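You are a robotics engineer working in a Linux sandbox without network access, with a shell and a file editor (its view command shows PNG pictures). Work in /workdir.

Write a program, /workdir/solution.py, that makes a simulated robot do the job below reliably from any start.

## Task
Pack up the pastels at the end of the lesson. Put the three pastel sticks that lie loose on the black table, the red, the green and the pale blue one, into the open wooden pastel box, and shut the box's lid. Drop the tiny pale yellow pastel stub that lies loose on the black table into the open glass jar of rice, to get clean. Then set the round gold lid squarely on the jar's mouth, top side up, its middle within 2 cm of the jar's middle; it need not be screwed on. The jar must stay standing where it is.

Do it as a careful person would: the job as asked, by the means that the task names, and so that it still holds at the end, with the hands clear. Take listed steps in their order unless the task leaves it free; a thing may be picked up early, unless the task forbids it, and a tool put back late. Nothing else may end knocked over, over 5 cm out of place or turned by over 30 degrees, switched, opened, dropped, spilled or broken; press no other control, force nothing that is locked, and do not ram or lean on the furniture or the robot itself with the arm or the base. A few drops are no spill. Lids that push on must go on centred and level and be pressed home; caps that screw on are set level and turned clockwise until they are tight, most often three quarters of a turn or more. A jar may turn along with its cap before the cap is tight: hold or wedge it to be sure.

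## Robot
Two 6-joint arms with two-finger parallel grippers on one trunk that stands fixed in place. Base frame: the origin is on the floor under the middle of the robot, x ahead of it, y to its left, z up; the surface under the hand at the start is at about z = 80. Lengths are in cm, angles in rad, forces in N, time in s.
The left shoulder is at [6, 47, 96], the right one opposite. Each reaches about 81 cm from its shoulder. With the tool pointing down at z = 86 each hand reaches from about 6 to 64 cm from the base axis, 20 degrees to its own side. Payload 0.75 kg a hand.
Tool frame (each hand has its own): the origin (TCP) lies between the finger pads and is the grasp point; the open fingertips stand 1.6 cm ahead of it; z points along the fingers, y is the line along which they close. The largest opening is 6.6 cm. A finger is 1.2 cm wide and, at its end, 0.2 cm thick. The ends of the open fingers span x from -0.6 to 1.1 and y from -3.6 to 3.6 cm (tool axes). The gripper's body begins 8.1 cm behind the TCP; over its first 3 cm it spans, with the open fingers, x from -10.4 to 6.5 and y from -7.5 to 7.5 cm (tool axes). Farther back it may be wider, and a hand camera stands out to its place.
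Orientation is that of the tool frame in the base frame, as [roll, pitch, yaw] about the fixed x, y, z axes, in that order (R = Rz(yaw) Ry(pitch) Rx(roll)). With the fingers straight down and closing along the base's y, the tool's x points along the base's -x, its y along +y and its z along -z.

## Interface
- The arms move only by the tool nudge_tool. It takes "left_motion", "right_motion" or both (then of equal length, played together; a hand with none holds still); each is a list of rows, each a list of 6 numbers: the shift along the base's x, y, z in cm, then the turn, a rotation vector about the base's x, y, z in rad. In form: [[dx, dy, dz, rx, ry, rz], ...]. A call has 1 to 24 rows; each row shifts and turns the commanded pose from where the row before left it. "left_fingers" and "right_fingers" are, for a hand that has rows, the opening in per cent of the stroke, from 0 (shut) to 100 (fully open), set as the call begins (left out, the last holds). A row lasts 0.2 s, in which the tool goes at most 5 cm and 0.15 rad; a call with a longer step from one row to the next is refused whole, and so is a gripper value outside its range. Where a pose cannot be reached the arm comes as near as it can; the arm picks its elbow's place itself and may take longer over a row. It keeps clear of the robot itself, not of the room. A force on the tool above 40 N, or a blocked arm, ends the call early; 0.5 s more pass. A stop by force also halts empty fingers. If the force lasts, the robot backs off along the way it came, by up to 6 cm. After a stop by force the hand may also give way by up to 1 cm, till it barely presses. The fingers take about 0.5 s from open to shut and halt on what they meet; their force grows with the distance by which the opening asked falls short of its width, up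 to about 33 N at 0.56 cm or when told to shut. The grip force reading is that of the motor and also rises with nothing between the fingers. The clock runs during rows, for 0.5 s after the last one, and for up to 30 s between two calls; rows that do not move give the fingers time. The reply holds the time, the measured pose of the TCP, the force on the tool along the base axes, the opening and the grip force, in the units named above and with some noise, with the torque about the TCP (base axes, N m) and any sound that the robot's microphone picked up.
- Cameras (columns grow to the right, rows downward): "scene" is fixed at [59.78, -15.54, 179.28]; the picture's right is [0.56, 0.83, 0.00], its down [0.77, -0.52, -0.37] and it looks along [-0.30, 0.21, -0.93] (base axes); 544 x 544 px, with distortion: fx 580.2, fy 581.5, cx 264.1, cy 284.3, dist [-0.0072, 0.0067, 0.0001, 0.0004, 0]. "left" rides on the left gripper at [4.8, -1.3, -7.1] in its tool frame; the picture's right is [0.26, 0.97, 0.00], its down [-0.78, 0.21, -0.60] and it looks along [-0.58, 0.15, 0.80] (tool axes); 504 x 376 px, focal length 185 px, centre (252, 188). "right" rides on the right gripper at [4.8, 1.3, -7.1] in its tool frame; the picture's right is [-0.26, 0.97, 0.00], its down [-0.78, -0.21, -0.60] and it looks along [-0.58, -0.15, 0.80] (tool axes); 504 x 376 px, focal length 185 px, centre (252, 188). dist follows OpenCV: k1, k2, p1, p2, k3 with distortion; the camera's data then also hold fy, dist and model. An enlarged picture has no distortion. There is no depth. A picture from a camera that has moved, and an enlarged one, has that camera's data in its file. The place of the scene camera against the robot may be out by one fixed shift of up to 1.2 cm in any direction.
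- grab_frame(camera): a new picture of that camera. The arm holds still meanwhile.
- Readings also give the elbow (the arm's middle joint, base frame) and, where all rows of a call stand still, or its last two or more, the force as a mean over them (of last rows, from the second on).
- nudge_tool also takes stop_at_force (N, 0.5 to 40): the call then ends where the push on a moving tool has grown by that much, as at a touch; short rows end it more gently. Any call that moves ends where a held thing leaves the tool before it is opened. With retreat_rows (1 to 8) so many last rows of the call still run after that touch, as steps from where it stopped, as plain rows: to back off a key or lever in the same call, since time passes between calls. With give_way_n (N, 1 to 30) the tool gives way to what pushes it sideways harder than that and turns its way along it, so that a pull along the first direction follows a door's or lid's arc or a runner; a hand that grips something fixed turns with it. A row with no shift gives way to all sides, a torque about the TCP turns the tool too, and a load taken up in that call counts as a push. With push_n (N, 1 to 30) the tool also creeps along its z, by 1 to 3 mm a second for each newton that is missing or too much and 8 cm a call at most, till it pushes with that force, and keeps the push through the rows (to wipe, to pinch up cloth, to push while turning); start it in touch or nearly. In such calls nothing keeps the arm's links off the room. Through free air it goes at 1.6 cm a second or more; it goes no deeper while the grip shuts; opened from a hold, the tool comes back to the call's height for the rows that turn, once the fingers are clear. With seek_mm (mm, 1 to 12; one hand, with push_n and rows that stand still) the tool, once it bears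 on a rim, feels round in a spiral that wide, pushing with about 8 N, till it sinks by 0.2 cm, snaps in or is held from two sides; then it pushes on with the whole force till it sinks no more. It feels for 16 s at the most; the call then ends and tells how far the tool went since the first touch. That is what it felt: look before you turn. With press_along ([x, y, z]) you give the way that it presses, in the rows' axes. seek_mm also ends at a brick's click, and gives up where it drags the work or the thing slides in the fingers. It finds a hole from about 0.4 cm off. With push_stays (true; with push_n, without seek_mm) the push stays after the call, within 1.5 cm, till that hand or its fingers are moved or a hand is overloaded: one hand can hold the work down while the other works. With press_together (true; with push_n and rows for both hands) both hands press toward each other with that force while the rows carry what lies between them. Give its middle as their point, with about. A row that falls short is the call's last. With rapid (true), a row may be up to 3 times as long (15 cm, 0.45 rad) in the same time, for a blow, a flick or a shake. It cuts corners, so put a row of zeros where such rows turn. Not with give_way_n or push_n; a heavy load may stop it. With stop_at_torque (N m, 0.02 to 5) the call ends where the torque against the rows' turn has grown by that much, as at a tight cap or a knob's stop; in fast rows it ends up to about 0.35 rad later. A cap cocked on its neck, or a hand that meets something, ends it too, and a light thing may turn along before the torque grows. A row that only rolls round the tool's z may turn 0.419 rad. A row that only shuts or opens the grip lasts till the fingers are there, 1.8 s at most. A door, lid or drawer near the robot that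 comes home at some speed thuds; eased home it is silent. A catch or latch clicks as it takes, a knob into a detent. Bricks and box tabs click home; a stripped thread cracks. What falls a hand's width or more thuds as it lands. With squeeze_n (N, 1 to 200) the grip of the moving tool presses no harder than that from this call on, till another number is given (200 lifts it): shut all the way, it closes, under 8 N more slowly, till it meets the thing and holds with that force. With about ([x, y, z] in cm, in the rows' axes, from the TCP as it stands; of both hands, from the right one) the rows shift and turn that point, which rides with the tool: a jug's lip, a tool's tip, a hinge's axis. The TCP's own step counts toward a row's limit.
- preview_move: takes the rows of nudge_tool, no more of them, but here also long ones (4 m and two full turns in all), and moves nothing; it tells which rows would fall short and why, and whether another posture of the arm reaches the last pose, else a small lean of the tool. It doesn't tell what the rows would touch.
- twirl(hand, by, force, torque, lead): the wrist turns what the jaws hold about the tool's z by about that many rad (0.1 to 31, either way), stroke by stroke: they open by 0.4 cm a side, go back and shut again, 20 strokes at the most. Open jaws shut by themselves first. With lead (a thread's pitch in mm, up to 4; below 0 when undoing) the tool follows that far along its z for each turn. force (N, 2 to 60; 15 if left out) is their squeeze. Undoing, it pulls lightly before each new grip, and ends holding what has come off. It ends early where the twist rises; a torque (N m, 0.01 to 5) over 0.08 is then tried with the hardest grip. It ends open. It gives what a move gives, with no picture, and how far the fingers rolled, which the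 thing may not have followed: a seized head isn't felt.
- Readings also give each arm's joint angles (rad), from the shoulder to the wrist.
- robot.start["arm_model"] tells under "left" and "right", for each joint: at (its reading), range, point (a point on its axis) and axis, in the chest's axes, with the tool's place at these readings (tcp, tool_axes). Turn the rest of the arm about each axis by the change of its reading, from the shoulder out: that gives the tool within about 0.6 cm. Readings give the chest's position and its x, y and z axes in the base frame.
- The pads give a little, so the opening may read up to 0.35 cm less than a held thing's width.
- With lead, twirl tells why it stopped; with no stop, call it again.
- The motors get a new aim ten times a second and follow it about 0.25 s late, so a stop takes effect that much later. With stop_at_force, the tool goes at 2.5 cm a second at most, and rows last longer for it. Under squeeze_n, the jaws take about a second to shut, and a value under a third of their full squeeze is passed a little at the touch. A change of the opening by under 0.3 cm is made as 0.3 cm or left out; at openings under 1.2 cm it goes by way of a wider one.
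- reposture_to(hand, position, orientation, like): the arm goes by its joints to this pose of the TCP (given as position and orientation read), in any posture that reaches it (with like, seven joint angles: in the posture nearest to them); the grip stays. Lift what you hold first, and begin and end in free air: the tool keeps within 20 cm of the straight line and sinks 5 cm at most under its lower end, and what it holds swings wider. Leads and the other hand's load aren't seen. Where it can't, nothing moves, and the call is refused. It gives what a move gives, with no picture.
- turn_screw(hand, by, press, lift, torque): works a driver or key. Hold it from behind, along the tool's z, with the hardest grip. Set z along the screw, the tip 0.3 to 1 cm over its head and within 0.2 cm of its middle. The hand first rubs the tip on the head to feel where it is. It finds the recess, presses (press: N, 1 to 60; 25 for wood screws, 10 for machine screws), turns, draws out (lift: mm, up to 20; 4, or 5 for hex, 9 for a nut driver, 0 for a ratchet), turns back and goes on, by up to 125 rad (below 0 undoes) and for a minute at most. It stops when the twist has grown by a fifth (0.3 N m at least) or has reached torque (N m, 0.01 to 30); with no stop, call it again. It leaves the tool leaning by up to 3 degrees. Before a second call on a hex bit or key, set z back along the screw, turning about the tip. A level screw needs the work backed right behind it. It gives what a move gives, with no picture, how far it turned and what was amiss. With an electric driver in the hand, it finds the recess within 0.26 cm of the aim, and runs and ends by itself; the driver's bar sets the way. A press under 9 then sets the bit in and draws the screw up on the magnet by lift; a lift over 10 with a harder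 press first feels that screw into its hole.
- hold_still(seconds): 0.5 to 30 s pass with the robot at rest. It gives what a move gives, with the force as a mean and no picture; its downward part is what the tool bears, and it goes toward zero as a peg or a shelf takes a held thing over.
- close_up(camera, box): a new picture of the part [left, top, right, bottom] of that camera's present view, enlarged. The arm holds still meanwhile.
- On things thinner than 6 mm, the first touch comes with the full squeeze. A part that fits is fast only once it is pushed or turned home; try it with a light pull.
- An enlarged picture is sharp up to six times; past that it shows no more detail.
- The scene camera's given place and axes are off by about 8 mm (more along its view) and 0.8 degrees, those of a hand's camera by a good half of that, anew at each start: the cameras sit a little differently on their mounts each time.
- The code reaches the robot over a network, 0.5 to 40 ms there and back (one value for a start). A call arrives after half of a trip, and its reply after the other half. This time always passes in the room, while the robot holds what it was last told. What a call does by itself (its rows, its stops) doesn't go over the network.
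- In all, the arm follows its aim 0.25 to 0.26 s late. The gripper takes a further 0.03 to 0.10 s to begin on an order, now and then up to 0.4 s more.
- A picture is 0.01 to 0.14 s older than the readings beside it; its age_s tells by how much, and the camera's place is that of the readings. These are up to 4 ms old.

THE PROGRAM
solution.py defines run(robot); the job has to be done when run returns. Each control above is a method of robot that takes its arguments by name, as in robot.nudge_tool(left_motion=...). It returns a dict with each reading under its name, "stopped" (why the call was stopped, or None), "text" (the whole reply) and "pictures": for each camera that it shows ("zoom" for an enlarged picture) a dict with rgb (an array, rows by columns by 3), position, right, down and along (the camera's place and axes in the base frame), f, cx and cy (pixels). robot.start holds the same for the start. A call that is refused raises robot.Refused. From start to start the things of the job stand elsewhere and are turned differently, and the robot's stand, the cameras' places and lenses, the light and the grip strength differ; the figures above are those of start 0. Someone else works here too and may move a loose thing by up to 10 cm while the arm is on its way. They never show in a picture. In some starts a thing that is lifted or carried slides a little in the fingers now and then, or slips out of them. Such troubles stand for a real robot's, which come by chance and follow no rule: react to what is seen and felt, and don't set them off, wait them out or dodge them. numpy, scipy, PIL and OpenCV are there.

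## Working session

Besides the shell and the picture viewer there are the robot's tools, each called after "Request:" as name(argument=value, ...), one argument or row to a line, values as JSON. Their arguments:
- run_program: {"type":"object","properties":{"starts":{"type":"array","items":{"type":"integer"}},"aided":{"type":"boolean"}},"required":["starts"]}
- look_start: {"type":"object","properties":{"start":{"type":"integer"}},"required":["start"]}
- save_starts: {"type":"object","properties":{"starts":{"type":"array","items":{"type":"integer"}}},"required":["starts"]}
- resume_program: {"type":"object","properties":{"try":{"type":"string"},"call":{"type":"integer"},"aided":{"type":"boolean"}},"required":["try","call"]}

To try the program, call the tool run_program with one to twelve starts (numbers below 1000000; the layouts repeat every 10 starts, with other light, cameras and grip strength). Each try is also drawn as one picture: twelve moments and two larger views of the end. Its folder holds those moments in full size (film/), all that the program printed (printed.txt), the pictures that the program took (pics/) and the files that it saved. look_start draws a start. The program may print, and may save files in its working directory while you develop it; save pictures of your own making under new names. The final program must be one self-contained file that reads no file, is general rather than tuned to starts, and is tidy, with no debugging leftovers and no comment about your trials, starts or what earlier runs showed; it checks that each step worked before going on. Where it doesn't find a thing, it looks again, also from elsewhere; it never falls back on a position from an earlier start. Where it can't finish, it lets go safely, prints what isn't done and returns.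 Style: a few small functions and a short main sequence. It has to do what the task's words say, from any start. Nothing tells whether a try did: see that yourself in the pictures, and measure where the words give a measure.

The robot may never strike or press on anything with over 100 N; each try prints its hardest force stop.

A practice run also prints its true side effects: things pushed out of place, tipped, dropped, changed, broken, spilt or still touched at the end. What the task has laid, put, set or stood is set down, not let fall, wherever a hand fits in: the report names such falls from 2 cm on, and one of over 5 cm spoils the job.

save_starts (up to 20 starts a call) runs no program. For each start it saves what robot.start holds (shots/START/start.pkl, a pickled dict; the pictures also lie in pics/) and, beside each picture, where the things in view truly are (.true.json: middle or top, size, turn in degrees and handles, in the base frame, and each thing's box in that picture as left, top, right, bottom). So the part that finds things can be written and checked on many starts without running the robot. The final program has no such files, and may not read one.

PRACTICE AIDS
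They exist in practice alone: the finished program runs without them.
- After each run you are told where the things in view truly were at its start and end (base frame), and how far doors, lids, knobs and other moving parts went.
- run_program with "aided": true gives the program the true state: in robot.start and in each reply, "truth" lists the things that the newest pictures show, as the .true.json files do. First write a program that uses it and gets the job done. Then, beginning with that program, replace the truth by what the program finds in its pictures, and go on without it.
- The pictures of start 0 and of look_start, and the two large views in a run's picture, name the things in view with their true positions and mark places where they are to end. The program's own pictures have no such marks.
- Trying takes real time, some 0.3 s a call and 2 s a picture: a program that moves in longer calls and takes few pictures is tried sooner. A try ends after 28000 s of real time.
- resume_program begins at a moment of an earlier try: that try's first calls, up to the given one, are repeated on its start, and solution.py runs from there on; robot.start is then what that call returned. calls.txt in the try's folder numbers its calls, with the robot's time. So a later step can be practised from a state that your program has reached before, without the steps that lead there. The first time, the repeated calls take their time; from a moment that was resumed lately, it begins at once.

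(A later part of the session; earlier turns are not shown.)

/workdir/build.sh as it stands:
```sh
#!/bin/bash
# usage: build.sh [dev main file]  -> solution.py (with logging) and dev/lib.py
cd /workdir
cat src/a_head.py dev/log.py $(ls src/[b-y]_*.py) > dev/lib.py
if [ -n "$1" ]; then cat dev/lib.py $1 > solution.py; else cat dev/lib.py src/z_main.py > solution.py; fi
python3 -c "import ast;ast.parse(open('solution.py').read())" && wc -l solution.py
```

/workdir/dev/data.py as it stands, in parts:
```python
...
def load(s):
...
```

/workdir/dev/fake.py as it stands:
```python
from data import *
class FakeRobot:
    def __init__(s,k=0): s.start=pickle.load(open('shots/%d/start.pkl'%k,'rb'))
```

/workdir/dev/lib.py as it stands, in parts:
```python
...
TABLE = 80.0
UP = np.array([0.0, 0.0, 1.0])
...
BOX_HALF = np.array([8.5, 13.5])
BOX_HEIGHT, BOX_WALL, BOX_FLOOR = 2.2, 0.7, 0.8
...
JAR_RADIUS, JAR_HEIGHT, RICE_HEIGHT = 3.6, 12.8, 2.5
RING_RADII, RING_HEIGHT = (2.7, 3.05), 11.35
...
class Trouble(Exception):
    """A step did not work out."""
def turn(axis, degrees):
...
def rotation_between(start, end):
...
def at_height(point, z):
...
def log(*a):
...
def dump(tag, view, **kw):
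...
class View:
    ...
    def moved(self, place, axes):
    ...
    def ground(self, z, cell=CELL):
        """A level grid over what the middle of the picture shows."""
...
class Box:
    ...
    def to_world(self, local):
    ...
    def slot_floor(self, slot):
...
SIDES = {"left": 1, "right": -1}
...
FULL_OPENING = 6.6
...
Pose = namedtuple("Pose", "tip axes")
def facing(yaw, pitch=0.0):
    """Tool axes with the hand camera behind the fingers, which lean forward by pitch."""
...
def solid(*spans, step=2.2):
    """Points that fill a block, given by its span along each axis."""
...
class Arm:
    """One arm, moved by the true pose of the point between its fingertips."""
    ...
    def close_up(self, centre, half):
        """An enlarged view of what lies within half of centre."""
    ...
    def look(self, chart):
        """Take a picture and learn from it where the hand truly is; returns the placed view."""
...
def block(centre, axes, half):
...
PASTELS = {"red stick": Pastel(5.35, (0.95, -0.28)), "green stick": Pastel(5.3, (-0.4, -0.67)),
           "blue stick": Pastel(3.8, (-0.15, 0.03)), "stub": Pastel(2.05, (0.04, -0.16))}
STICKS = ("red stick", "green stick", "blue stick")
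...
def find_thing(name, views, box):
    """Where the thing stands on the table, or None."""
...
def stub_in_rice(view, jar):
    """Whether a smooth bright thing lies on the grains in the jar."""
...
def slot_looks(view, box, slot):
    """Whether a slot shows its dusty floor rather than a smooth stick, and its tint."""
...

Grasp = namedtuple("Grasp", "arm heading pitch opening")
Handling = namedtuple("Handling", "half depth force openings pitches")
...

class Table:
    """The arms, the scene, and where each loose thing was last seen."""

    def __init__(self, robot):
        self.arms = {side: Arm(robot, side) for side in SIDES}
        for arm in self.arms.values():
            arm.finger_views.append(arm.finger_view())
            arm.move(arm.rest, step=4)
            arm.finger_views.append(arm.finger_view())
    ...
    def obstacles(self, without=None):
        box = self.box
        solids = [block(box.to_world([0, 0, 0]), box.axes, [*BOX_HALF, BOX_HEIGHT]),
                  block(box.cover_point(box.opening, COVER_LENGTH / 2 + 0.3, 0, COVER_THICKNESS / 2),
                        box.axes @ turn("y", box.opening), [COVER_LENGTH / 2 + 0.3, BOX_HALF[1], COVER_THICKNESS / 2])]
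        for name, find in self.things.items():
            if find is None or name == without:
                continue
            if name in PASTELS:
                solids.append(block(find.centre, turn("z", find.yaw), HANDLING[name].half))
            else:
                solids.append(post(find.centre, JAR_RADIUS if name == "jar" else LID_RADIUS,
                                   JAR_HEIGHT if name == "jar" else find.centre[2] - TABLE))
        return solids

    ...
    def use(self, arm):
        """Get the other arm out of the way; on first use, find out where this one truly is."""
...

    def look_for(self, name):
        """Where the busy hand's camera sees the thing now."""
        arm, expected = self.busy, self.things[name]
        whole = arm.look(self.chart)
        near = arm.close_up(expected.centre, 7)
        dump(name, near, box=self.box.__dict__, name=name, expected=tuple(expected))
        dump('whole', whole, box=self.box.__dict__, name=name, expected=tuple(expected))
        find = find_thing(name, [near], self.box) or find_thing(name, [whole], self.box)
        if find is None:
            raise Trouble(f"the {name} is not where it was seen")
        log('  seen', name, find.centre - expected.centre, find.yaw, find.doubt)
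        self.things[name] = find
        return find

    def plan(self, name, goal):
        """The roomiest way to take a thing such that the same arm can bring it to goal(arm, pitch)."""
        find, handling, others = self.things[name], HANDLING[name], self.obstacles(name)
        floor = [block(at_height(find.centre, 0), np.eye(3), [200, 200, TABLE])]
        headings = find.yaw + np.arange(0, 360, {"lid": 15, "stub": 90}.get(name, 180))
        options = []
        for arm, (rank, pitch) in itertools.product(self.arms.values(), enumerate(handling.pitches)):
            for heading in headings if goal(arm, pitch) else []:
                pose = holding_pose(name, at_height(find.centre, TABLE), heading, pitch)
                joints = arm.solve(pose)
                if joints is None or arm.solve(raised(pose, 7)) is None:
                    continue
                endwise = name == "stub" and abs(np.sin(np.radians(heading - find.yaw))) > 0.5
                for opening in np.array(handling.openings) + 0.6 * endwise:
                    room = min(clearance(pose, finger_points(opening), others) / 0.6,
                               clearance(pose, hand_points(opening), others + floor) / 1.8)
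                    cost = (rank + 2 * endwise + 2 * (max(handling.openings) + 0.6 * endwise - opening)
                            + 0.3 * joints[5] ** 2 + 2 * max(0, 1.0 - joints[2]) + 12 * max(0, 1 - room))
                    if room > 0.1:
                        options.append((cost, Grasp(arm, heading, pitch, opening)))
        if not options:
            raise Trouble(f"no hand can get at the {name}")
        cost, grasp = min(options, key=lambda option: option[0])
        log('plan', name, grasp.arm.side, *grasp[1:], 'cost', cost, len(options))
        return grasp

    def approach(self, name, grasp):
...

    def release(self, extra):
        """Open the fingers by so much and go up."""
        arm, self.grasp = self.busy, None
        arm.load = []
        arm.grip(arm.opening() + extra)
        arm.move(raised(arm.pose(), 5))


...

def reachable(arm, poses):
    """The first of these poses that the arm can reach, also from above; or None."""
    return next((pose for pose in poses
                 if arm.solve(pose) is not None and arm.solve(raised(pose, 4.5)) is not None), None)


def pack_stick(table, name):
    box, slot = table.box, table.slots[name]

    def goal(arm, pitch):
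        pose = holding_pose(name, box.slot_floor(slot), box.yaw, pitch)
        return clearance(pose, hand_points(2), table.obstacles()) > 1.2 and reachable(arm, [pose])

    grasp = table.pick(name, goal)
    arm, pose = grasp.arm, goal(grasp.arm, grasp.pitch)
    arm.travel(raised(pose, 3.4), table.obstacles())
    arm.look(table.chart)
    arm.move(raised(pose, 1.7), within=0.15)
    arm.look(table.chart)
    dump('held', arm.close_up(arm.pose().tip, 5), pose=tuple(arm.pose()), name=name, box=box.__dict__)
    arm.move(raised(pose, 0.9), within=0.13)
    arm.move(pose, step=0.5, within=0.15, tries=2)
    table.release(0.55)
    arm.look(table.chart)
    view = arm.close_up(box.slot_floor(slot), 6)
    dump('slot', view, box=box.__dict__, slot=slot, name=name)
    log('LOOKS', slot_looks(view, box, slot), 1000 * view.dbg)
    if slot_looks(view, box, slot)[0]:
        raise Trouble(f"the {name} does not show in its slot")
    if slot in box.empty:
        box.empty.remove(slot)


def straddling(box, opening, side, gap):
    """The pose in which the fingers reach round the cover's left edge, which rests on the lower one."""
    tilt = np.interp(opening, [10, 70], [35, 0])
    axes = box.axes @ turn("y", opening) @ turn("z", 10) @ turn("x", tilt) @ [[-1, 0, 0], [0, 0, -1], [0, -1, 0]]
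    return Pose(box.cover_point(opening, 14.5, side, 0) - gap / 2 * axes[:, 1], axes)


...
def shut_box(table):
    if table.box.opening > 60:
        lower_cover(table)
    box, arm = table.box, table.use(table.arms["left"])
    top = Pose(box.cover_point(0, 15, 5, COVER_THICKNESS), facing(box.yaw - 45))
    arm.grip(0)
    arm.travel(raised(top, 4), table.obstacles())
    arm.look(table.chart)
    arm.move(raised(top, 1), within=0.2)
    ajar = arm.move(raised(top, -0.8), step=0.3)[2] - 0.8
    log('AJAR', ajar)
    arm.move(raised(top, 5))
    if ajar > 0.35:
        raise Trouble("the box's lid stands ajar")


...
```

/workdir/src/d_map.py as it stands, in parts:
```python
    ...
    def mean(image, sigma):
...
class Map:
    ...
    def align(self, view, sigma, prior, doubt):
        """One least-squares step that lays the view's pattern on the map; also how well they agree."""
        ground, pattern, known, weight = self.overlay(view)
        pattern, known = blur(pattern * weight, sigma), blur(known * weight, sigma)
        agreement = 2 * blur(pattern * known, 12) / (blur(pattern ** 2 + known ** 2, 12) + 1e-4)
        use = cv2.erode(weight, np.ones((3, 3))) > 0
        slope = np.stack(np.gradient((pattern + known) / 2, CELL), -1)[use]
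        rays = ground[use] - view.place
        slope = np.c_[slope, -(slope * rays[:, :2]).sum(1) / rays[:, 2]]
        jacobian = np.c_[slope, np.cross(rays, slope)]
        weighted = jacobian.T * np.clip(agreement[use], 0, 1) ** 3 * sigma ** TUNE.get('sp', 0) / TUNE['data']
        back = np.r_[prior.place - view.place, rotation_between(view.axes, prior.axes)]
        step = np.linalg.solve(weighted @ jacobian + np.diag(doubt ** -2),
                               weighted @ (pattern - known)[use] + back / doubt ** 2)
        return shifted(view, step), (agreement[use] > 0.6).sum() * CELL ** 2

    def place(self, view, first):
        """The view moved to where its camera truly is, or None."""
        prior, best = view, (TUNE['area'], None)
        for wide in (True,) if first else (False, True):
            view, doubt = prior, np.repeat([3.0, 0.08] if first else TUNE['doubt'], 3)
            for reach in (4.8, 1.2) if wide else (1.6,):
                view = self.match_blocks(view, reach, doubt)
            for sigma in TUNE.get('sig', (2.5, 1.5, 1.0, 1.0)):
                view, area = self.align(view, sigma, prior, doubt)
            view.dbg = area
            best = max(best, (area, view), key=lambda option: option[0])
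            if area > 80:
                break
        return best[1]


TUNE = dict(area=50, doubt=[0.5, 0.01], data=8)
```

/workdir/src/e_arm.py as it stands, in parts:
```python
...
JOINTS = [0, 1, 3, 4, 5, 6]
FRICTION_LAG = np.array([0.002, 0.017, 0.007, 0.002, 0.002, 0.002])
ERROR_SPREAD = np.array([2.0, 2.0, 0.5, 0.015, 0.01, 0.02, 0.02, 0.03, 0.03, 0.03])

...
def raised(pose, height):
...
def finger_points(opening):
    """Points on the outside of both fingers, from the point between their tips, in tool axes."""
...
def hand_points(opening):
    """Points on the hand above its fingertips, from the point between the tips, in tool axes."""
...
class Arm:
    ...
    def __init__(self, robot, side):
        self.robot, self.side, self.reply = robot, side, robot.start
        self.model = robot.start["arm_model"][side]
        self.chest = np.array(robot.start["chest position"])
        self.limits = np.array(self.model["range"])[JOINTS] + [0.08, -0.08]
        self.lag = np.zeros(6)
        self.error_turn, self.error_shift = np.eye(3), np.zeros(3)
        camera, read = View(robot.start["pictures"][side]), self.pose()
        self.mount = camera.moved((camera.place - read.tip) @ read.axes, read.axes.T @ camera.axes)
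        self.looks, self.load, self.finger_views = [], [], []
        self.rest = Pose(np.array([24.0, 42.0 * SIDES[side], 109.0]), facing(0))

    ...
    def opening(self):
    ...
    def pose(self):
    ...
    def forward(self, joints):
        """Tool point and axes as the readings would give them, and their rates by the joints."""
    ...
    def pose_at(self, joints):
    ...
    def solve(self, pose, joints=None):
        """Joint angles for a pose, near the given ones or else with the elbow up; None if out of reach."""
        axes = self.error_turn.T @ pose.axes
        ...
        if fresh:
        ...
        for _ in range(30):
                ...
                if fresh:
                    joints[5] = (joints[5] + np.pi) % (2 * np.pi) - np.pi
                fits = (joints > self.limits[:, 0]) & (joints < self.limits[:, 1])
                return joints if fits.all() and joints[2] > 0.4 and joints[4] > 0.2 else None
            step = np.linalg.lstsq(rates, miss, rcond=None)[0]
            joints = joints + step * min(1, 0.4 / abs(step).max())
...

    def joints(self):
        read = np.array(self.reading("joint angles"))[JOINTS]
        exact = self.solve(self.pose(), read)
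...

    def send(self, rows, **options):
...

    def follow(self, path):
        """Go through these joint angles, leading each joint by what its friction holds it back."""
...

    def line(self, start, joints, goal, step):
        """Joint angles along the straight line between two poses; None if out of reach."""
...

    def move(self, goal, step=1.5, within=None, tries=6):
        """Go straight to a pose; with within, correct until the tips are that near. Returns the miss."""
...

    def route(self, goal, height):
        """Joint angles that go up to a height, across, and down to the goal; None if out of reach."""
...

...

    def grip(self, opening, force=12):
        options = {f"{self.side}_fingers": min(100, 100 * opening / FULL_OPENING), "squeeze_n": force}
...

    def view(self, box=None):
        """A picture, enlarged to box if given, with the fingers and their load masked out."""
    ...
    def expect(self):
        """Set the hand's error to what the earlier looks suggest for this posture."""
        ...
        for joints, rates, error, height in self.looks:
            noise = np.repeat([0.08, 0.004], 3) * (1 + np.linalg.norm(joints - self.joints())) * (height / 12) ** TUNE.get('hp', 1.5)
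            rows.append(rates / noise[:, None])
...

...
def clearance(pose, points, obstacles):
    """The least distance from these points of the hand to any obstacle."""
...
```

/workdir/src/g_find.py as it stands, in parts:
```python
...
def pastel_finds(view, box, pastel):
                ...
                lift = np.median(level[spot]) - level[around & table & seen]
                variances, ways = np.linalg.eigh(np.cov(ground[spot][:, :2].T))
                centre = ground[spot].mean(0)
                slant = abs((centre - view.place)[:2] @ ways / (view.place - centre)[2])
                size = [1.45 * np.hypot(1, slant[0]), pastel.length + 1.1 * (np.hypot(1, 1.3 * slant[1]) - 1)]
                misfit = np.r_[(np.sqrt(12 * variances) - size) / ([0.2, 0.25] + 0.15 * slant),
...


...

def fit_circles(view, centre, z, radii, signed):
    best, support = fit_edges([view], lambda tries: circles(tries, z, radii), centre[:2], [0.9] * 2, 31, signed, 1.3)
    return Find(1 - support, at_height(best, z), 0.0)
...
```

View /workdir/start0/pics/000_scene.png

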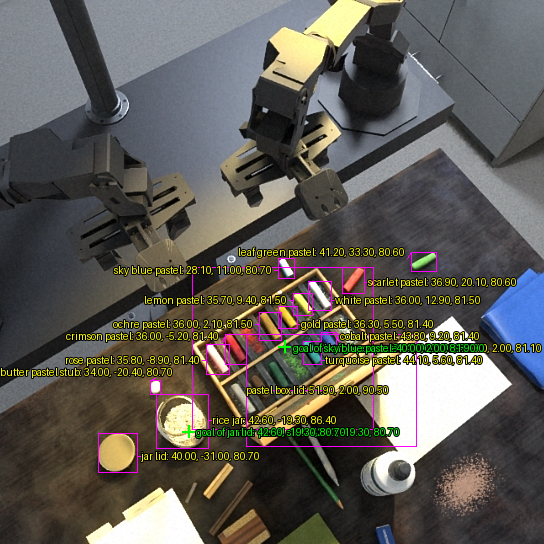

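```bash
cd /workdir && cp -r src src_v1 && python3 - <<'EOF'
import re
def sub(f, a, b, n=1):
    s=open(f).read()
    assert s.count(a)>=1, (f,a)
    open(f,'w').write(s.replace(a,b) if n==0 else s.replace(a,b,n))

# map
f='src/d_map.py'
sub(f," * sigma ** TUNE.get('sp', 0) / TUNE['data']"," / 100")
sub(f,"(TUNE['area'], None)","(50, None)")
sub(f,"TUNE['doubt']","[0.5, 0.01]")
sub(f,"TUNE.get('sig', (2.5, 1.5, 1.0, 1.0))","(2.5, 1.5, 1.0, 1.0, 1.0)")
sub(f,"TUNE = dict(area=50, doubt=[0.5, 0.01], data=8)\n","")

f='src/e_arm.py'
sub(f,"TUNE.get('hp', 1.5)","1.5")
sub(f,"FRICTION_LAG = np.array([0.002, 0.017, 0.007, 0.002, 0.002, 0.002])\n",
"""FRICTION = np.array([2.0, 5.2, 3.3, 2.0, 2.0, 2.0]) / 1000
FRICTION_BY_LEVER = np.array([0, 0.28, 0.2, 0, 0, 0]) / 1000
SAG_BY_LEVER = np.array([0, 0.49, 0, 0, 0, 0]) / 1000
FOLD = np.array([0, -0.25, 0.5, 0, -0.25, 0])
""")
sub(f,"[JOINTS] + [0.08, -0.08]\n        self.lag = np.zeros(6)","[JOINTS]\n        self.drag = np.zeros(6)")
sub(f,"""                fits = (joints > self.limits[:, 0]) & (joints < self.limits[:, 1])
                return joints if fits.all() and joints[2] > 0.4 and joints[4] > 0.2 else None
""","""                return joints if self.margins(joints).min() > 0.03 and min(joints[[2, 4]]) > 0.08 else None
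""")
sub(f,"""    def joints(self):
""","""    def margins(self, joints):
        return np.minimum(joints - self.limits[:, 0], self.limits[:, 1] - joints)

    def strain(self, pose):
        \"\"\"How awkward a pose is: zero with all joints far from their limits and from straight.\"\"\"
        joints = self.solve(pose)
        if joints is None:
            return np.inf
        short = np.r_[(1.1 - joints[2]) / 0.18, (0.6 - joints[4]) / 0.14, (0.35 - self.margins(joints)) / 0.08]
        return (np.maximum(short, 0) ** 2).sum() + 0.1 * joints[5] ** 2

    def joints(self):
""")
s=open(f).read()
a=s.index("    def follow(self, path):"); b=s.index("    def line(self")
s=s[:a]+'''    def slack(self, joints):
        """How far each joint sags from its aim under the arm's weight, and how far friction holds it back."""
        _, axes, rates = self.forward(joints)
        lever = rates[2] + np.cross(rates[3:].T, -12 * axes[:, 2])[:, 2]
        return SAG_BY_LEVER * lever, FRICTION + FRICTION_BY_LEVER * abs(lever)

    def follow(self, path):
        """Go through these joint angles, leading each joint by its sag and its friction."""
        last, aims = self.joints(), []
        for joints in [last] + path:
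            sag, friction = self.slack(joints)
            self.drag = np.where(abs(joints - last) > 0.0012, np.sign(joints - last), self.drag)
            aims.append(joints + sag + self.drag * friction)
            last = joints
        poses, rows = [self.forward(aim)[:2] for aim in aims], []
        for (p, a), (q, b) in zip(poses, poses[1:]):
            row = np.r_[q - p, rotation_between(a, b)]
            parts = int(max(np.linalg.norm(row[:3]) / 4.9, np.linalg.norm(row[3:]) / 0.145)) + 1
            rows += [(row / parts).tolist()] * parts
        for first in range(0, len(rows), 24):
            stopped = self.send(rows[first:first + 24])
            if stopped:
                self.drag = np.zeros(6)
                raise Trouble(f"the {self.side} arm was stopped: {stopped}")
        self.drag = np.clip((aims[-1] - sag - self.joints()) / friction, -1, 1)

'''+s[b:]
a=s.index("    def route(self"); b=s.index("    def grip(self")
s=s[:a]+'''    def lower(self, goal):
        """Go down to a pose in short steps, but only till something bears the hand; the height that is left."""
        pressed = 0
        for _ in range(12):
            left = self.pose().tip[2] - goal.tip[2]
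            if left < 0.1 or pressed > 0.55:
                break
            stride = min(left, 0.5)
            short = self.move(raised(goal, left - stride))[2]
            pressed = pressed + short if short > 0.4 * stride else 0
        log('   lower left', left, 'pressed', pressed)
        return left

    def route(self, goal, height, fold):
        """Joint angles that go up to a height, across with the elbow folded by so much, and down to the goal."""
        start, joints, end = self.pose(), self.joints(), self.solve(goal)
        if end is None:
            return None
        up = self.line(start, joints, raised(start, max(0, height - start.tip[2])), 2.5)
        down = self.line(goal, end, raised(goal, max(0, height - goal.tip[2])), 2.5)
        if up is None or down is None:
            return None
        count = int(np.max(abs(down[-1] - up[-1]) / [0.05, 0.06, 0.07, 0.12, 0.12, 0.14]) + 10 * fold) + 1
        across = [up[-1] + f * (down[-1] - up[-1]) + fold * FOLD * np.sin(np.pi * f) for f in np.arange(1, count) / count]
        return up + across + down[::-1] + [end] if all(self.margins(q).min() > 0.03 for q in across) else None

    def travel(self, goal, obstacles):
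        """Go to a pose in free air by the lowest route that keeps clear of the obstacles."""
        body = np.concatenate([hand_points(self.opening()), finger_points(self.opening())] + self.load)
        best = (0.3, None)
        for height, fold in itertools.product(TABLE + np.arange(4.5, 30, 1.5), (0, 1)):
            path = self.route(goal, height, fold)
            if path is not None:
                gaps = [clearance(self.pose_at(joints), body, obstacles) for joints in path]
                gap = min(gaps) - min(0, gaps[0] - 2, gaps[-1] - 2)
                best = max(best, (gap, path), key=lambda option: option[0])
                if gap > 1.8:
                    break
        if best[1] is None:
            raise Trouble(f"the {self.side} arm has no clear way to {goal.tip.round(1)}")
        log('  travel', self.side, 't', self.reply['time'], goal.tip, 'height', height, 'fold', fold, 'gap', best[0], 'rows', len(best[1]))
        self.follow(best[1])
        log('   arrived', self.pose().tip - goal.tip)
        self.expect()
        self.move(goal)

'''+s[b:]
open(f,'w').write(s)

f='src/g_find.py'
sub(f,"""                variances, ways = np.linalg.eigh(np.cov(ground[spot][:, :2].T))
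                centre = ground[spot].mean(0)
                slant = abs((centre - view.place)[:2] @ ways / (view.place - centre)[2])
""","""                centre, spread = ground[spot].mean(0), np.cov(ground[spot][:, :2].T)
                slant = (centre - view.place)[:2] / (view.place - centre)[2]
                ways = np.linalg.eigh(spread - 0.13 * np.outer(slant, slant))[1]
                variances, slant = np.diag(ways.T @ spread @ ways), abs(slant @ ways)
""")
sub(f,"def fit_circles(view, centre, z, radii, signed):","def fit_circles(view, centre, z, radii, signed, span=0.9):")
sub(f,"[0.9] * 2, 31","[span] * 2, 31")
EOF
grep -n "arm_model" -A0 src/*.py; python3 - <<'EOF'
import pickle,numpy as np
s=pickle.load(open('/workdir/shots/0/start.pkl','rb'))
for k in ('left','right'):
    print(k, s['arm_model'][k])
print(s['text'][:1500])
EOF
cat runs/013_start3/log.txt | cut -c1-200 | head -150
```

```text
src/e_arm.py:61:        self.model = robot.start["arm_model"][side]
left {'at': [1.05907, 0.37402, 0.0, 0.87022, -0.00017, 1.91009, 1.05715], 'range': [[-3.05433, 3.05433], [-1.81514, 1.22173], [0.0, 0.0], [0.03491, 3.10669], [-3.05433, 3.05433], [-1.8326, 2.19911], [-3.05433, 3.05433]], 'point': [[6.0, 47.0, -4.81], [6.0, 47.0, 0.0], [6.0, 47.0, 0.0], [14.08, 32.61, 25.75], [23.36, 16.09, 32.16], [28.0, 7.83, 35.37], [27.93, 7.95, 24.89]], 'axis': [[0.0, 0.0, -1.0], [0.8719, 0.4897, 0.0], [0.0, 0.0, 0.0], [0.8719, 0.4897, 0.0], [-0.4638, 0.8259, -0.3207], [0.8719, 0.4897, 0.0002], [0.0061, -0.0112, 0.9999]], 'slides': [False, False, False, False, False, False, False], 'tcp': [27.88, 8.06, 15.4], 'tool_axes': [[-1.0, 0.001, 0.0053], [0.001, 0.9999, 0.0112], [-0.0053, 0.0112, -0.9999]]}
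right {'at': [1.04301, 0.20682, 0.0, 1.1198, 0.00052, 1.82666, 1.04144], 'range': [[-3.05433, 3.05433], [-1.81514, 1.22173], [0.0, 0.0], [0.03491, 3.10669], [-3.05433, 3.05433], [-1.8326, 2.19911], [-3.05433, 3.05433]], 'point': [[6.0, -47.0, -4.8], [6.0, -47.0, 0.0], [6.0, -47.0, 0.0], [12.04, -36.64, 28.14], [21.81, -19.88, 32.97], [26.69, -11.49, 35.39], [26.63, -11.6, 24.92]], 'axis': [[0.0, 0.0, 1.0], [-0.864, 0.5036, 0.0], [0.0, 0.0, 0.0], [-0.864, 0.5036, 0.0], [0.4886, 0.8383, 0.2417], [-0.864, 0.5035, 0.0005], [-0.0063, -0.01, -0.9999]], 'slides': [False, False, False, False, False, False, False], 'tcp': [26.58, -11.69, 15.42], 'tool_axes': [[-1.0, -0.001, 0.0055], [-0.0011, 1.0, -0.01], [-0.0055, -0.01, -0.9999]]}
time: 0.0
left_position: [27.88, 8.04, 111.41]
left_orientation: [3.131, -0.005, 3.14]
left_wrist_force: [0.3, 0.0, -0.3]
left_moment: [-0.01, 0.01, -0.02]
left_grip_width: 6.59
left_finger_force: 0.1
left_joint angles: [1.059, 0.374, 0.0, 0.871, 0.0, 1.909, 1.058]
left_elbow: [14.12, 32.61, 121.7]
right_position: [26.57, -11.69, 111.41]
right_orientation: [-3.131, -0.005, -3.141]
right_wrist_force: [0.3, -0.4, -1.2]
right_moment: [-0.01, -0.02, -0.03]
right_grip_width: 6.59
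right_finger_force: 0.1
right_joint angles: [1.044, 0.206, 0.0, 1.121, 0.0, 1.827, 1.042]
right_elbow: [11.99, -36.6, 124.1]
chest position: [0.0, 0.01, 95.99]
chest axes: [[1.0, -0.0002, 0.0], [0.0002, 1.0, 0.0], [0.0, 0.0, 1.0]]cat: runs/013_start3/log.txt: No such file or directory
```

```bash
cd /workdir && python3 - <<'EOF'
f='src/h_job.py'
s=open(f).read()
a=s.index("Grasp = namedtuple"); b=s.index("class Table:")
s=s[:a]+'''Grasp = namedtuple("Grasp", "arm pitch heading opening end_heading")
Handling = namedtuple("Handling", "half depth force openings pitches")

UPRIGHT_FIRST = (0, 15, -15, 25, -25, 35)
HANDLING = {name: Handling((pastel.length / 2, 0.73, 0.68), 0.15, 12, (3.2, 2.7, 2.3), (25, 35, 15, -15, 0, -25))
            for name, pastel in PASTELS.items()}
HANDLING["stub"] = HANDLING["stub"]._replace(pitches=UPRIGHT_FIRST)
HANDLING["lid"] = Handling((3.05, 3.05, 0.75), 0.4, 15, (FULL_OPENING,), UPRIGHT_FIRST)


def holding_pose(name, foot, heading, pitch):
    """The pose in which the fingers hold a thing that rests on the point foot."""
    return Pose(foot + (HANDLING[name].depth + 0.5 * abs(np.sin(np.radians(pitch)))) * UP, facing(heading, pitch))


def crowding(pose, points, obstacles, wanted):
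    """A cost for having less room than is wanted."""
    room = clearance(pose, points, obstacles) / wanted
    return 12 * max(0, 1 - room) if room > 0.1 else np.inf


'''+s[b:]
a=s.index("    def look_for(self"); b=s.index("    def release(self")
s=s[:a]+'''    def look_for(self, name):
        """Where the busy hand's camera sees the thing now, or None."""
        arm, expected = self.busy, self.things[name]
        whole = arm.look(self.chart)
        near = arm.close_up(expected.centre, 7)
        dump(name, near, box=self.box.__dict__, name=name, expected=tuple(expected))
        dump('whole', whole, box=self.box.__dict__, name=name, expected=tuple(expected))
        find = find_thing(name, [near], self.box) or find_thing(name, [whole], self.box)
        log('  seen', name, *((find.centre - expected.centre, find.yaw, find.doubt) if find else ['NONE']))
        return find

    def effort(self, arm, pose, without=None):
        """A cost for holding the hand in this pose and above it."""
        strain = max(arm.strain(pose), arm.strain(raised(pose, 5)))
        return strain + crowding(pose, hand_points(3), self.obstacles(without), 1.8) if strain < 30 else np.inf

    def plan(self, name, foot, end_headings):
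        """The easiest way to take a thing such that the same hand can bring it to the point foot."""
        find, handling, others = self.things[name], HANDLING[name], self.obstacles(name)
        headings = find.yaw + np.arange(0, 360, {"lid": 15, "stub": 90}.get(name, 180))
        best = (np.inf, None)
        for arm, (rank, pitch) in itertools.product(self.arms.values(), enumerate(handling.pitches)):
            end_cost, end_heading = min((self.effort(arm, holding_pose(name, foot, h, pitch), name), h)
                                        for h in end_headings)
            for heading in headings if end_cost + rank < best[0] else []:
                pose = holding_pose(name, at_height(find.centre, TABLE), heading, pitch)
                endwise = name == "stub" and abs(np.sin(np.radians(heading - find.yaw))) > 0.5
                effort = end_cost + rank + 2 * endwise + self.effort(arm, pose, name)
                for opening in handling.openings if effort < best[0] else []:
                    cost = effort + 2 * (max(handling.openings) - opening)
                    cost += crowding(pose, finger_points(opening + 0.6 * endwise), others, 0.6)
                    if cost < best[0]:
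                        best = (cost, Grasp(arm, pitch, heading, opening + 0.6 * endwise, end_heading))
        if best[1] is None:
            raise Trouble(f"no hand can get at the {name}")
        log('plan', name, best[1].arm.side, *best[1][1:], 'cost', best[0])
        return best[1]

    def approach(self, name, grasp):
        """Close in on the thing, looking at each stop; the pose to take it in, or None if it has moved."""
        arm, before, heading = self.use(grasp.arm), self.things[name], grasp.heading
        arm.grip(grasp.opening)
        arm.travel(raised(holding_pose(name, at_height(before.centre, TABLE), heading, grasp.pitch), 6), self.obstacles())
        for height in (3.0, 1.6):
            self.things[name] = find = self.look_for(name) or (before if height < 3 else None)
            if find is None:
                raise Trouble(f"the {name} is not where it was seen")
            twist = (find.yaw - before.yaw + 90) % 180 - 90
            if np.linalg.norm(find.centre - before.centre) > 1 or abs(twist) > 30:
                return None
            before, heading = find, heading + twist
            pose = holding_pose(name, at_height(find.centre, TABLE), heading, grasp.pitch)
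            arm.move(raised(pose, height), within=0.3 if height == 3 else 0.13)
        return pose

    def pick(self, name, foot, end_headings):
        """Take a thing off the table, unless it is in hand already; returns the grasp that holds it."""
        if self.grasp:
            self.use(self.grasp.arm)
            return self.grasp
        if self.things[name] is None:
            raise Trouble(f"the {name} is not to be seen")
        for _ in range(4):
            grasp = self.plan(name, foot, end_headings)
            pose = self.approach(name, grasp)
            if pose:
                break
        else:
            raise Trouble(f"the {name} does not keep its place")
        arm, find, half = grasp.arm, self.things[name], np.array(HANDLING[name].half)
        if arm.lower(pose) > 0.45:
            raise Trouble(f"the fingers do not get down beside the {name}")
        arm.grip(0, HANDLING[name].force)
        if not 2 * half[1] - 0.5 < arm.opening() < grasp.opening - 0.25:
            raise Trouble(f"the fingers missed the {name}")
        outline = solid(*np.c_[-half, half], step=1.0) @ turn("z", find.yaw).T + at_height(find.centre, TABLE + half[2])
        arm.load, self.things[name] = [(outline - arm.pose().tip) @ arm.pose().axes], None
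        self.grasp = grasp
        dump('gripped', arm.close_up(arm.pose().tip, 5), pose=tuple(arm.pose()), name=name, box=self.box.__dict__)
        arm.move(raised(pose, 3.5))
        return grasp

'''+s[b:]
s=s.replace("""        solids = [block(box.to_world([0, 0, 0]), box.axes, [*BOX_HALF, BOX_HEIGHT]),""","""        solids = [block(box.origin, box.axes, [*BOX_HALF, BOX_HEIGHT]),""")
open(f,'w').write(s)

f='src/i_steps.py'
s=open(f).read()
a=s.index("def reachable("); b=s.index("def straddling(")
s=s[:a]+'''def pack_stick(table, name):
    box, slot = table.box, table.slots[name]
    grasp = table.pick(name, box.slot_floor(slot), [box.yaw, box.yaw + 180])
    arm, pose = grasp.arm, holding_pose(name, box.slot_floor(slot), grasp.end_heading, grasp.pitch)
    arm.travel(raised(pose, 3.4), table.obstacles())
    arm.look(table.chart)
    arm.move(raised(pose, 1.9), within=0.15)
    arm.look(table.chart)
    dump('held', arm.close_up(arm.pose().tip, 5), pose=tuple(arm.pose()), name=name, box=box.__dict__)
    arm.move(raised(pose, 1.3), within=0.13)
    arm.lower(pose)
    table.release(0.55)
    arm.look(table.chart)
    view = arm.close_up(box.slot_floor(slot), 6)
    dump('slot', view, box=box.__dict__, slot=slot, name=name)
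    log('LOOKS', slot_looks(view, box, slot), 1000 * view.dbg)
    if slot_looks(view, box, slot)[0]:
        raise Trouble(f"the {name} does not show in its slot")
    if slot in box.empty:
        box.empty.remove(slot)


'''+s[b:]
a=s.index("    ajar = arm.move(")
s=s[:a]+'''    ajar = arm.lower(raised(top, -1.5)) - 1.5
    log('AJAR', ajar)
    arm.move(raised(top, 5))
    if ajar > 0.35:
        raise Trouble("the box's lid stands ajar")


def mouth(table, height=0.0):
    return at_height(table.things["jar"].centre, TABLE + JAR_HEIGHT + height)


def sighting(table, name, heading, pitch, height):
    """The pose, so high over the jar's mouth, from which the camera sees its neck past what the fingers hold."""
    back = (2.7 - 0.06 * pitch) * turn("z", heading)[:, 0]
    return holding_pose(name, mouth(table, height) + back, heading, pitch)


def sight_jar(table, name, arm, heading, pitch):
    """Bring the hand's camera over the jar and measure the jar's neck."""
    arm.travel(sighting(table, name, heading, pitch, 3.0), table.obstacles())
    for span in (1.5, 0.9):
        arm.look(table.chart)
        view = arm.close_up(table.things["jar"].centre, 6)
        find = fit_circles(view, table.things["jar"].centre, TABLE + RING_HEIGHT, RING_RADII, False, span)
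        dump('jar', view, box=table.box.__dict__, expected=tuple(table.things["jar"]), name=name, pose=tuple(arm.pose()))
        log('  seen jar', find.centre - table.things["jar"].centre, find.doubt)
        if find.doubt > 0.62:
            raise Trouble("the jar is not where it was seen")
        table.things["jar"] = find
        if span > 1:
            arm.move(sighting(table, name, heading, pitch, 2.0), within=0.25)
    return view


def drop_stub(table):
    headings = np.arange(0, 360, 30)
    if table.grasp or table.things["stub"]:
        arm, pitch, _, _, heading = table.pick("stub", mouth(table), headings)
        sight_jar(table, "stub", arm, heading, pitch)
        arm.move(holding_pose("stub", mouth(table, 1.0), heading, pitch), within=0.25)
        arm.lower(holding_pose("stub", mouth(table, -1.0), heading, pitch))
        table.release(0.7)
    now = table.busy.pose().axes if table.busy else facing(0)
    arm, heading, pitch = min(itertools.product(table.arms.values(), headings, (0, -15, 10)), key=lambda way: (
        table.effort(way[0], sighting(table, "stub", *way[1:], 2.0)) + 5 * (way[0] is not table.busy)
        + np.linalg.norm(rotation_between(now, facing(*way[1:]))) + (way[2] > 0)))
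    view = sight_jar(table, "stub", table.use(arm), heading, pitch)
    log('INRICE', arm.side, heading, pitch, stub_in_rice(view, table.things["jar"].centre), view.dbg)
    if not stub_in_rice(view, table.things["jar"].centre):
        raise Trouble("the stub does not show in the rice")


def cap_jar(table):
    arm, pitch, _, _, heading = table.pick("lid", mouth(table), np.arange(0, 360, 30))
    sight_jar(table, "lid", arm, heading, pitch)
    dump('held', arm.close_up(arm.pose().tip, 5), pose=tuple(arm.pose()), name='lid', jar=table.things['jar'].centre, box=table.box.__dict__)
    pose = holding_pose("lid", mouth(table), heading, pitch)
    arm.move(raised(pose, 0.9), within=0.1)
    arm.move(raised(pose, 0.4), within=0.08)
    left = arm.lower(raised(pose, -2)) - 2
    log('SEAT', left)
    table.release(1)
    dump('capped', arm.close_up(arm.pose().tip - 5 * UP, 6), jar=table.things['jar'].centre)


'''
open(f,'w').write(s)
EOF
./build.sh && cat > dev/t12.py <<'EOF'
from fake import *
import lib
for s in range(1,11):
    box,views,T,d=load(s)
    rb=FakeRobot(s); t=Table.__new__(Table); t.arms={k:Arm(rb,k) for k in SIDES}; t.box=box; t.busy=None
    nm={'red stick':'scarlet pastel','green stick':'leaf green pastel','blue stick':'sky blue pastel','stub':'butter pastel stub','lid':'jar lid','jar':'rice jar'}
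    t.things={k:find_thing(k,views,box) for k in nm}
    slots={'red stick':(-1,-1),'green stick':(1,0),'blue stick':(1,3)}
    lib.log=lambda *a: print('  ',*[round(float(x),1) if isinstance(x,(float,np.floating)) else x for x in a])
    print('start',s)
    for n in STICKS:
        t0=time.time(); t.plan(n,box.slot_floor(slots[n]),[box.yaw,box.yaw+180]); t.things[n]=None
    box.opening=0
    for n in ('stub','lid'):
        t0=time.time(); t.plan(n,mouth(t),np.arange(0,360,30)); t.things[n]=None; print('     time',round(time.time()-t0,1))
EOF
python3 dev/t12.py
```

```text
1181 solution.py
start 1
   plan red stick left -15 327.9 3.2 179.5 cost 3.4
   plan green stick left 25 261.2 3.2 -0.5 cost 0.5
   plan blue stick left 25 276.6 2.3 -0.5 cost 11.4
   plan stub right 35 100.8 3.8 0 cost 8.6
     time 0.8
   plan lid right 0 45.0 6.6 30 cost 0.0
     time 0.8
start 2
   plan red stick left 25 -159.3 3.2 1.0 cost 0.9
   plan green stick left 25 311.8 3.2 1.0 cost 0.4
   plan blue stick left 25 270.7 3.2 1.0 cost 0.5
   plan stub right -15 278.0 3.2 180 cost 3.0
     time 1.0
   plan lid right 15 30.0 6.6 30 cost 1.0
     time 1.2
start 3
   plan red stick left 15 351.3 3.2 0.2 cost 3.4
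   plan green stick left 25 -156.7 3.2 0.2 cost 2.9
   plan blue stick left 25 52.6 3.2 0.2 cost 1.1
   plan stub right 0 55.4 3.2 60 cost 0.0
     time 0.8
   plan lid right 0 45.0 6.6 60 cost 0.1
     time 1.7
start 4
   plan red stick left -25 329.4 3.2 179.4 cost 6.4
   plan green stick left 35 4.2 3.2 -0.6 cost 2.1
   plan blue stick left 25 324.7 3.2 -0.6 cost 3.1
   plan stub right 0 106.3 3.2 30 cost 0.2
     time 0.8
   plan lid right 15 135.0 6.6 30 cost 1.5
     time 0.9
start 5
   plan red stick left 15 343.1 3.2 -0.9 cost 3.1
   plan green stick left 25 307.5 3.2 -0.9 cost 0.7
   plan blue stick left -15 294.1 3.2 179.1 cost 3.6
   plan stub right -15 109.1 2.3 330 cost 23.2
     time 0.8
   plan lid right 25 90.0 6.6 30 cost 3.3
     time 0.9
start 6
   plan red stick left 25 -171.5 3.2 -0.5 cost 1.1
   plan green stick left 25 308.1 3.2 -0.5 cost 1.8
   plan blue stick left -15 321.4 3.2 179.5 cost 3.6
   plan stub right 0 99.8 3.2 120 cost 1.1
     time 0.8
   plan lid right 15 45.0 6.6 30 cost 1.0
     time 0.9
start 7
   plan red stick left -15 344.7 3.2 180.0 cost 3.6
   plan green stick left 25 274.5 3.2 0.0 cost 0.4
   plan blue stick left -15 330.1 3.2 180.0 cost 3.6
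   plan stub right 15 20.1 3.2 30 cost 2.3
     time 0.9
   plan lid right 15 45.0 6.6 30 cost 1.1
     time 1.0
start 8
   plan red stick left -15 338.3 3.2 179.7 cost 3.4
   plan green stick left 25 265.0 3.2 -0.3 cost 0.6
   plan blue stick left 25 23.9 3.2 -0.3 cost 0.7
   plan stub right 15 50.1 3.2 60 cost 1.4
     time 0.8
   plan lid right 15 15.0 6.6 60 cost 1.0
     time 1.1
start 9
   plan red stick left -15 318.5 3.2 180.2 cost 3.4
   plan green stick left 25 259.3 3.2 0.2 cost 0.6
   plan blue stick left 25 235.1 3.2 0.2 cost 0.8
   plan stub right 0 247.5 3.2 60 cost 2.2
     time 0.8
   plan lid right 0 255.0 6.6 60 cost 0.6
     time 1.0
start 10
   plan red stick left 25 289.9 3.2 0.0 cost 2.4
   plan green stick left 25 267.1 3.2 0.0 cost 0.8
   plan blue stick left 25 350.1 3.2 0.0 cost 0.4
   plan stub right -25 145.7 3.2 330 cost 4.2
     time 0.8
   plan lid right 0 30.0 6.6 30 cost 0.0
     time 0.8
```

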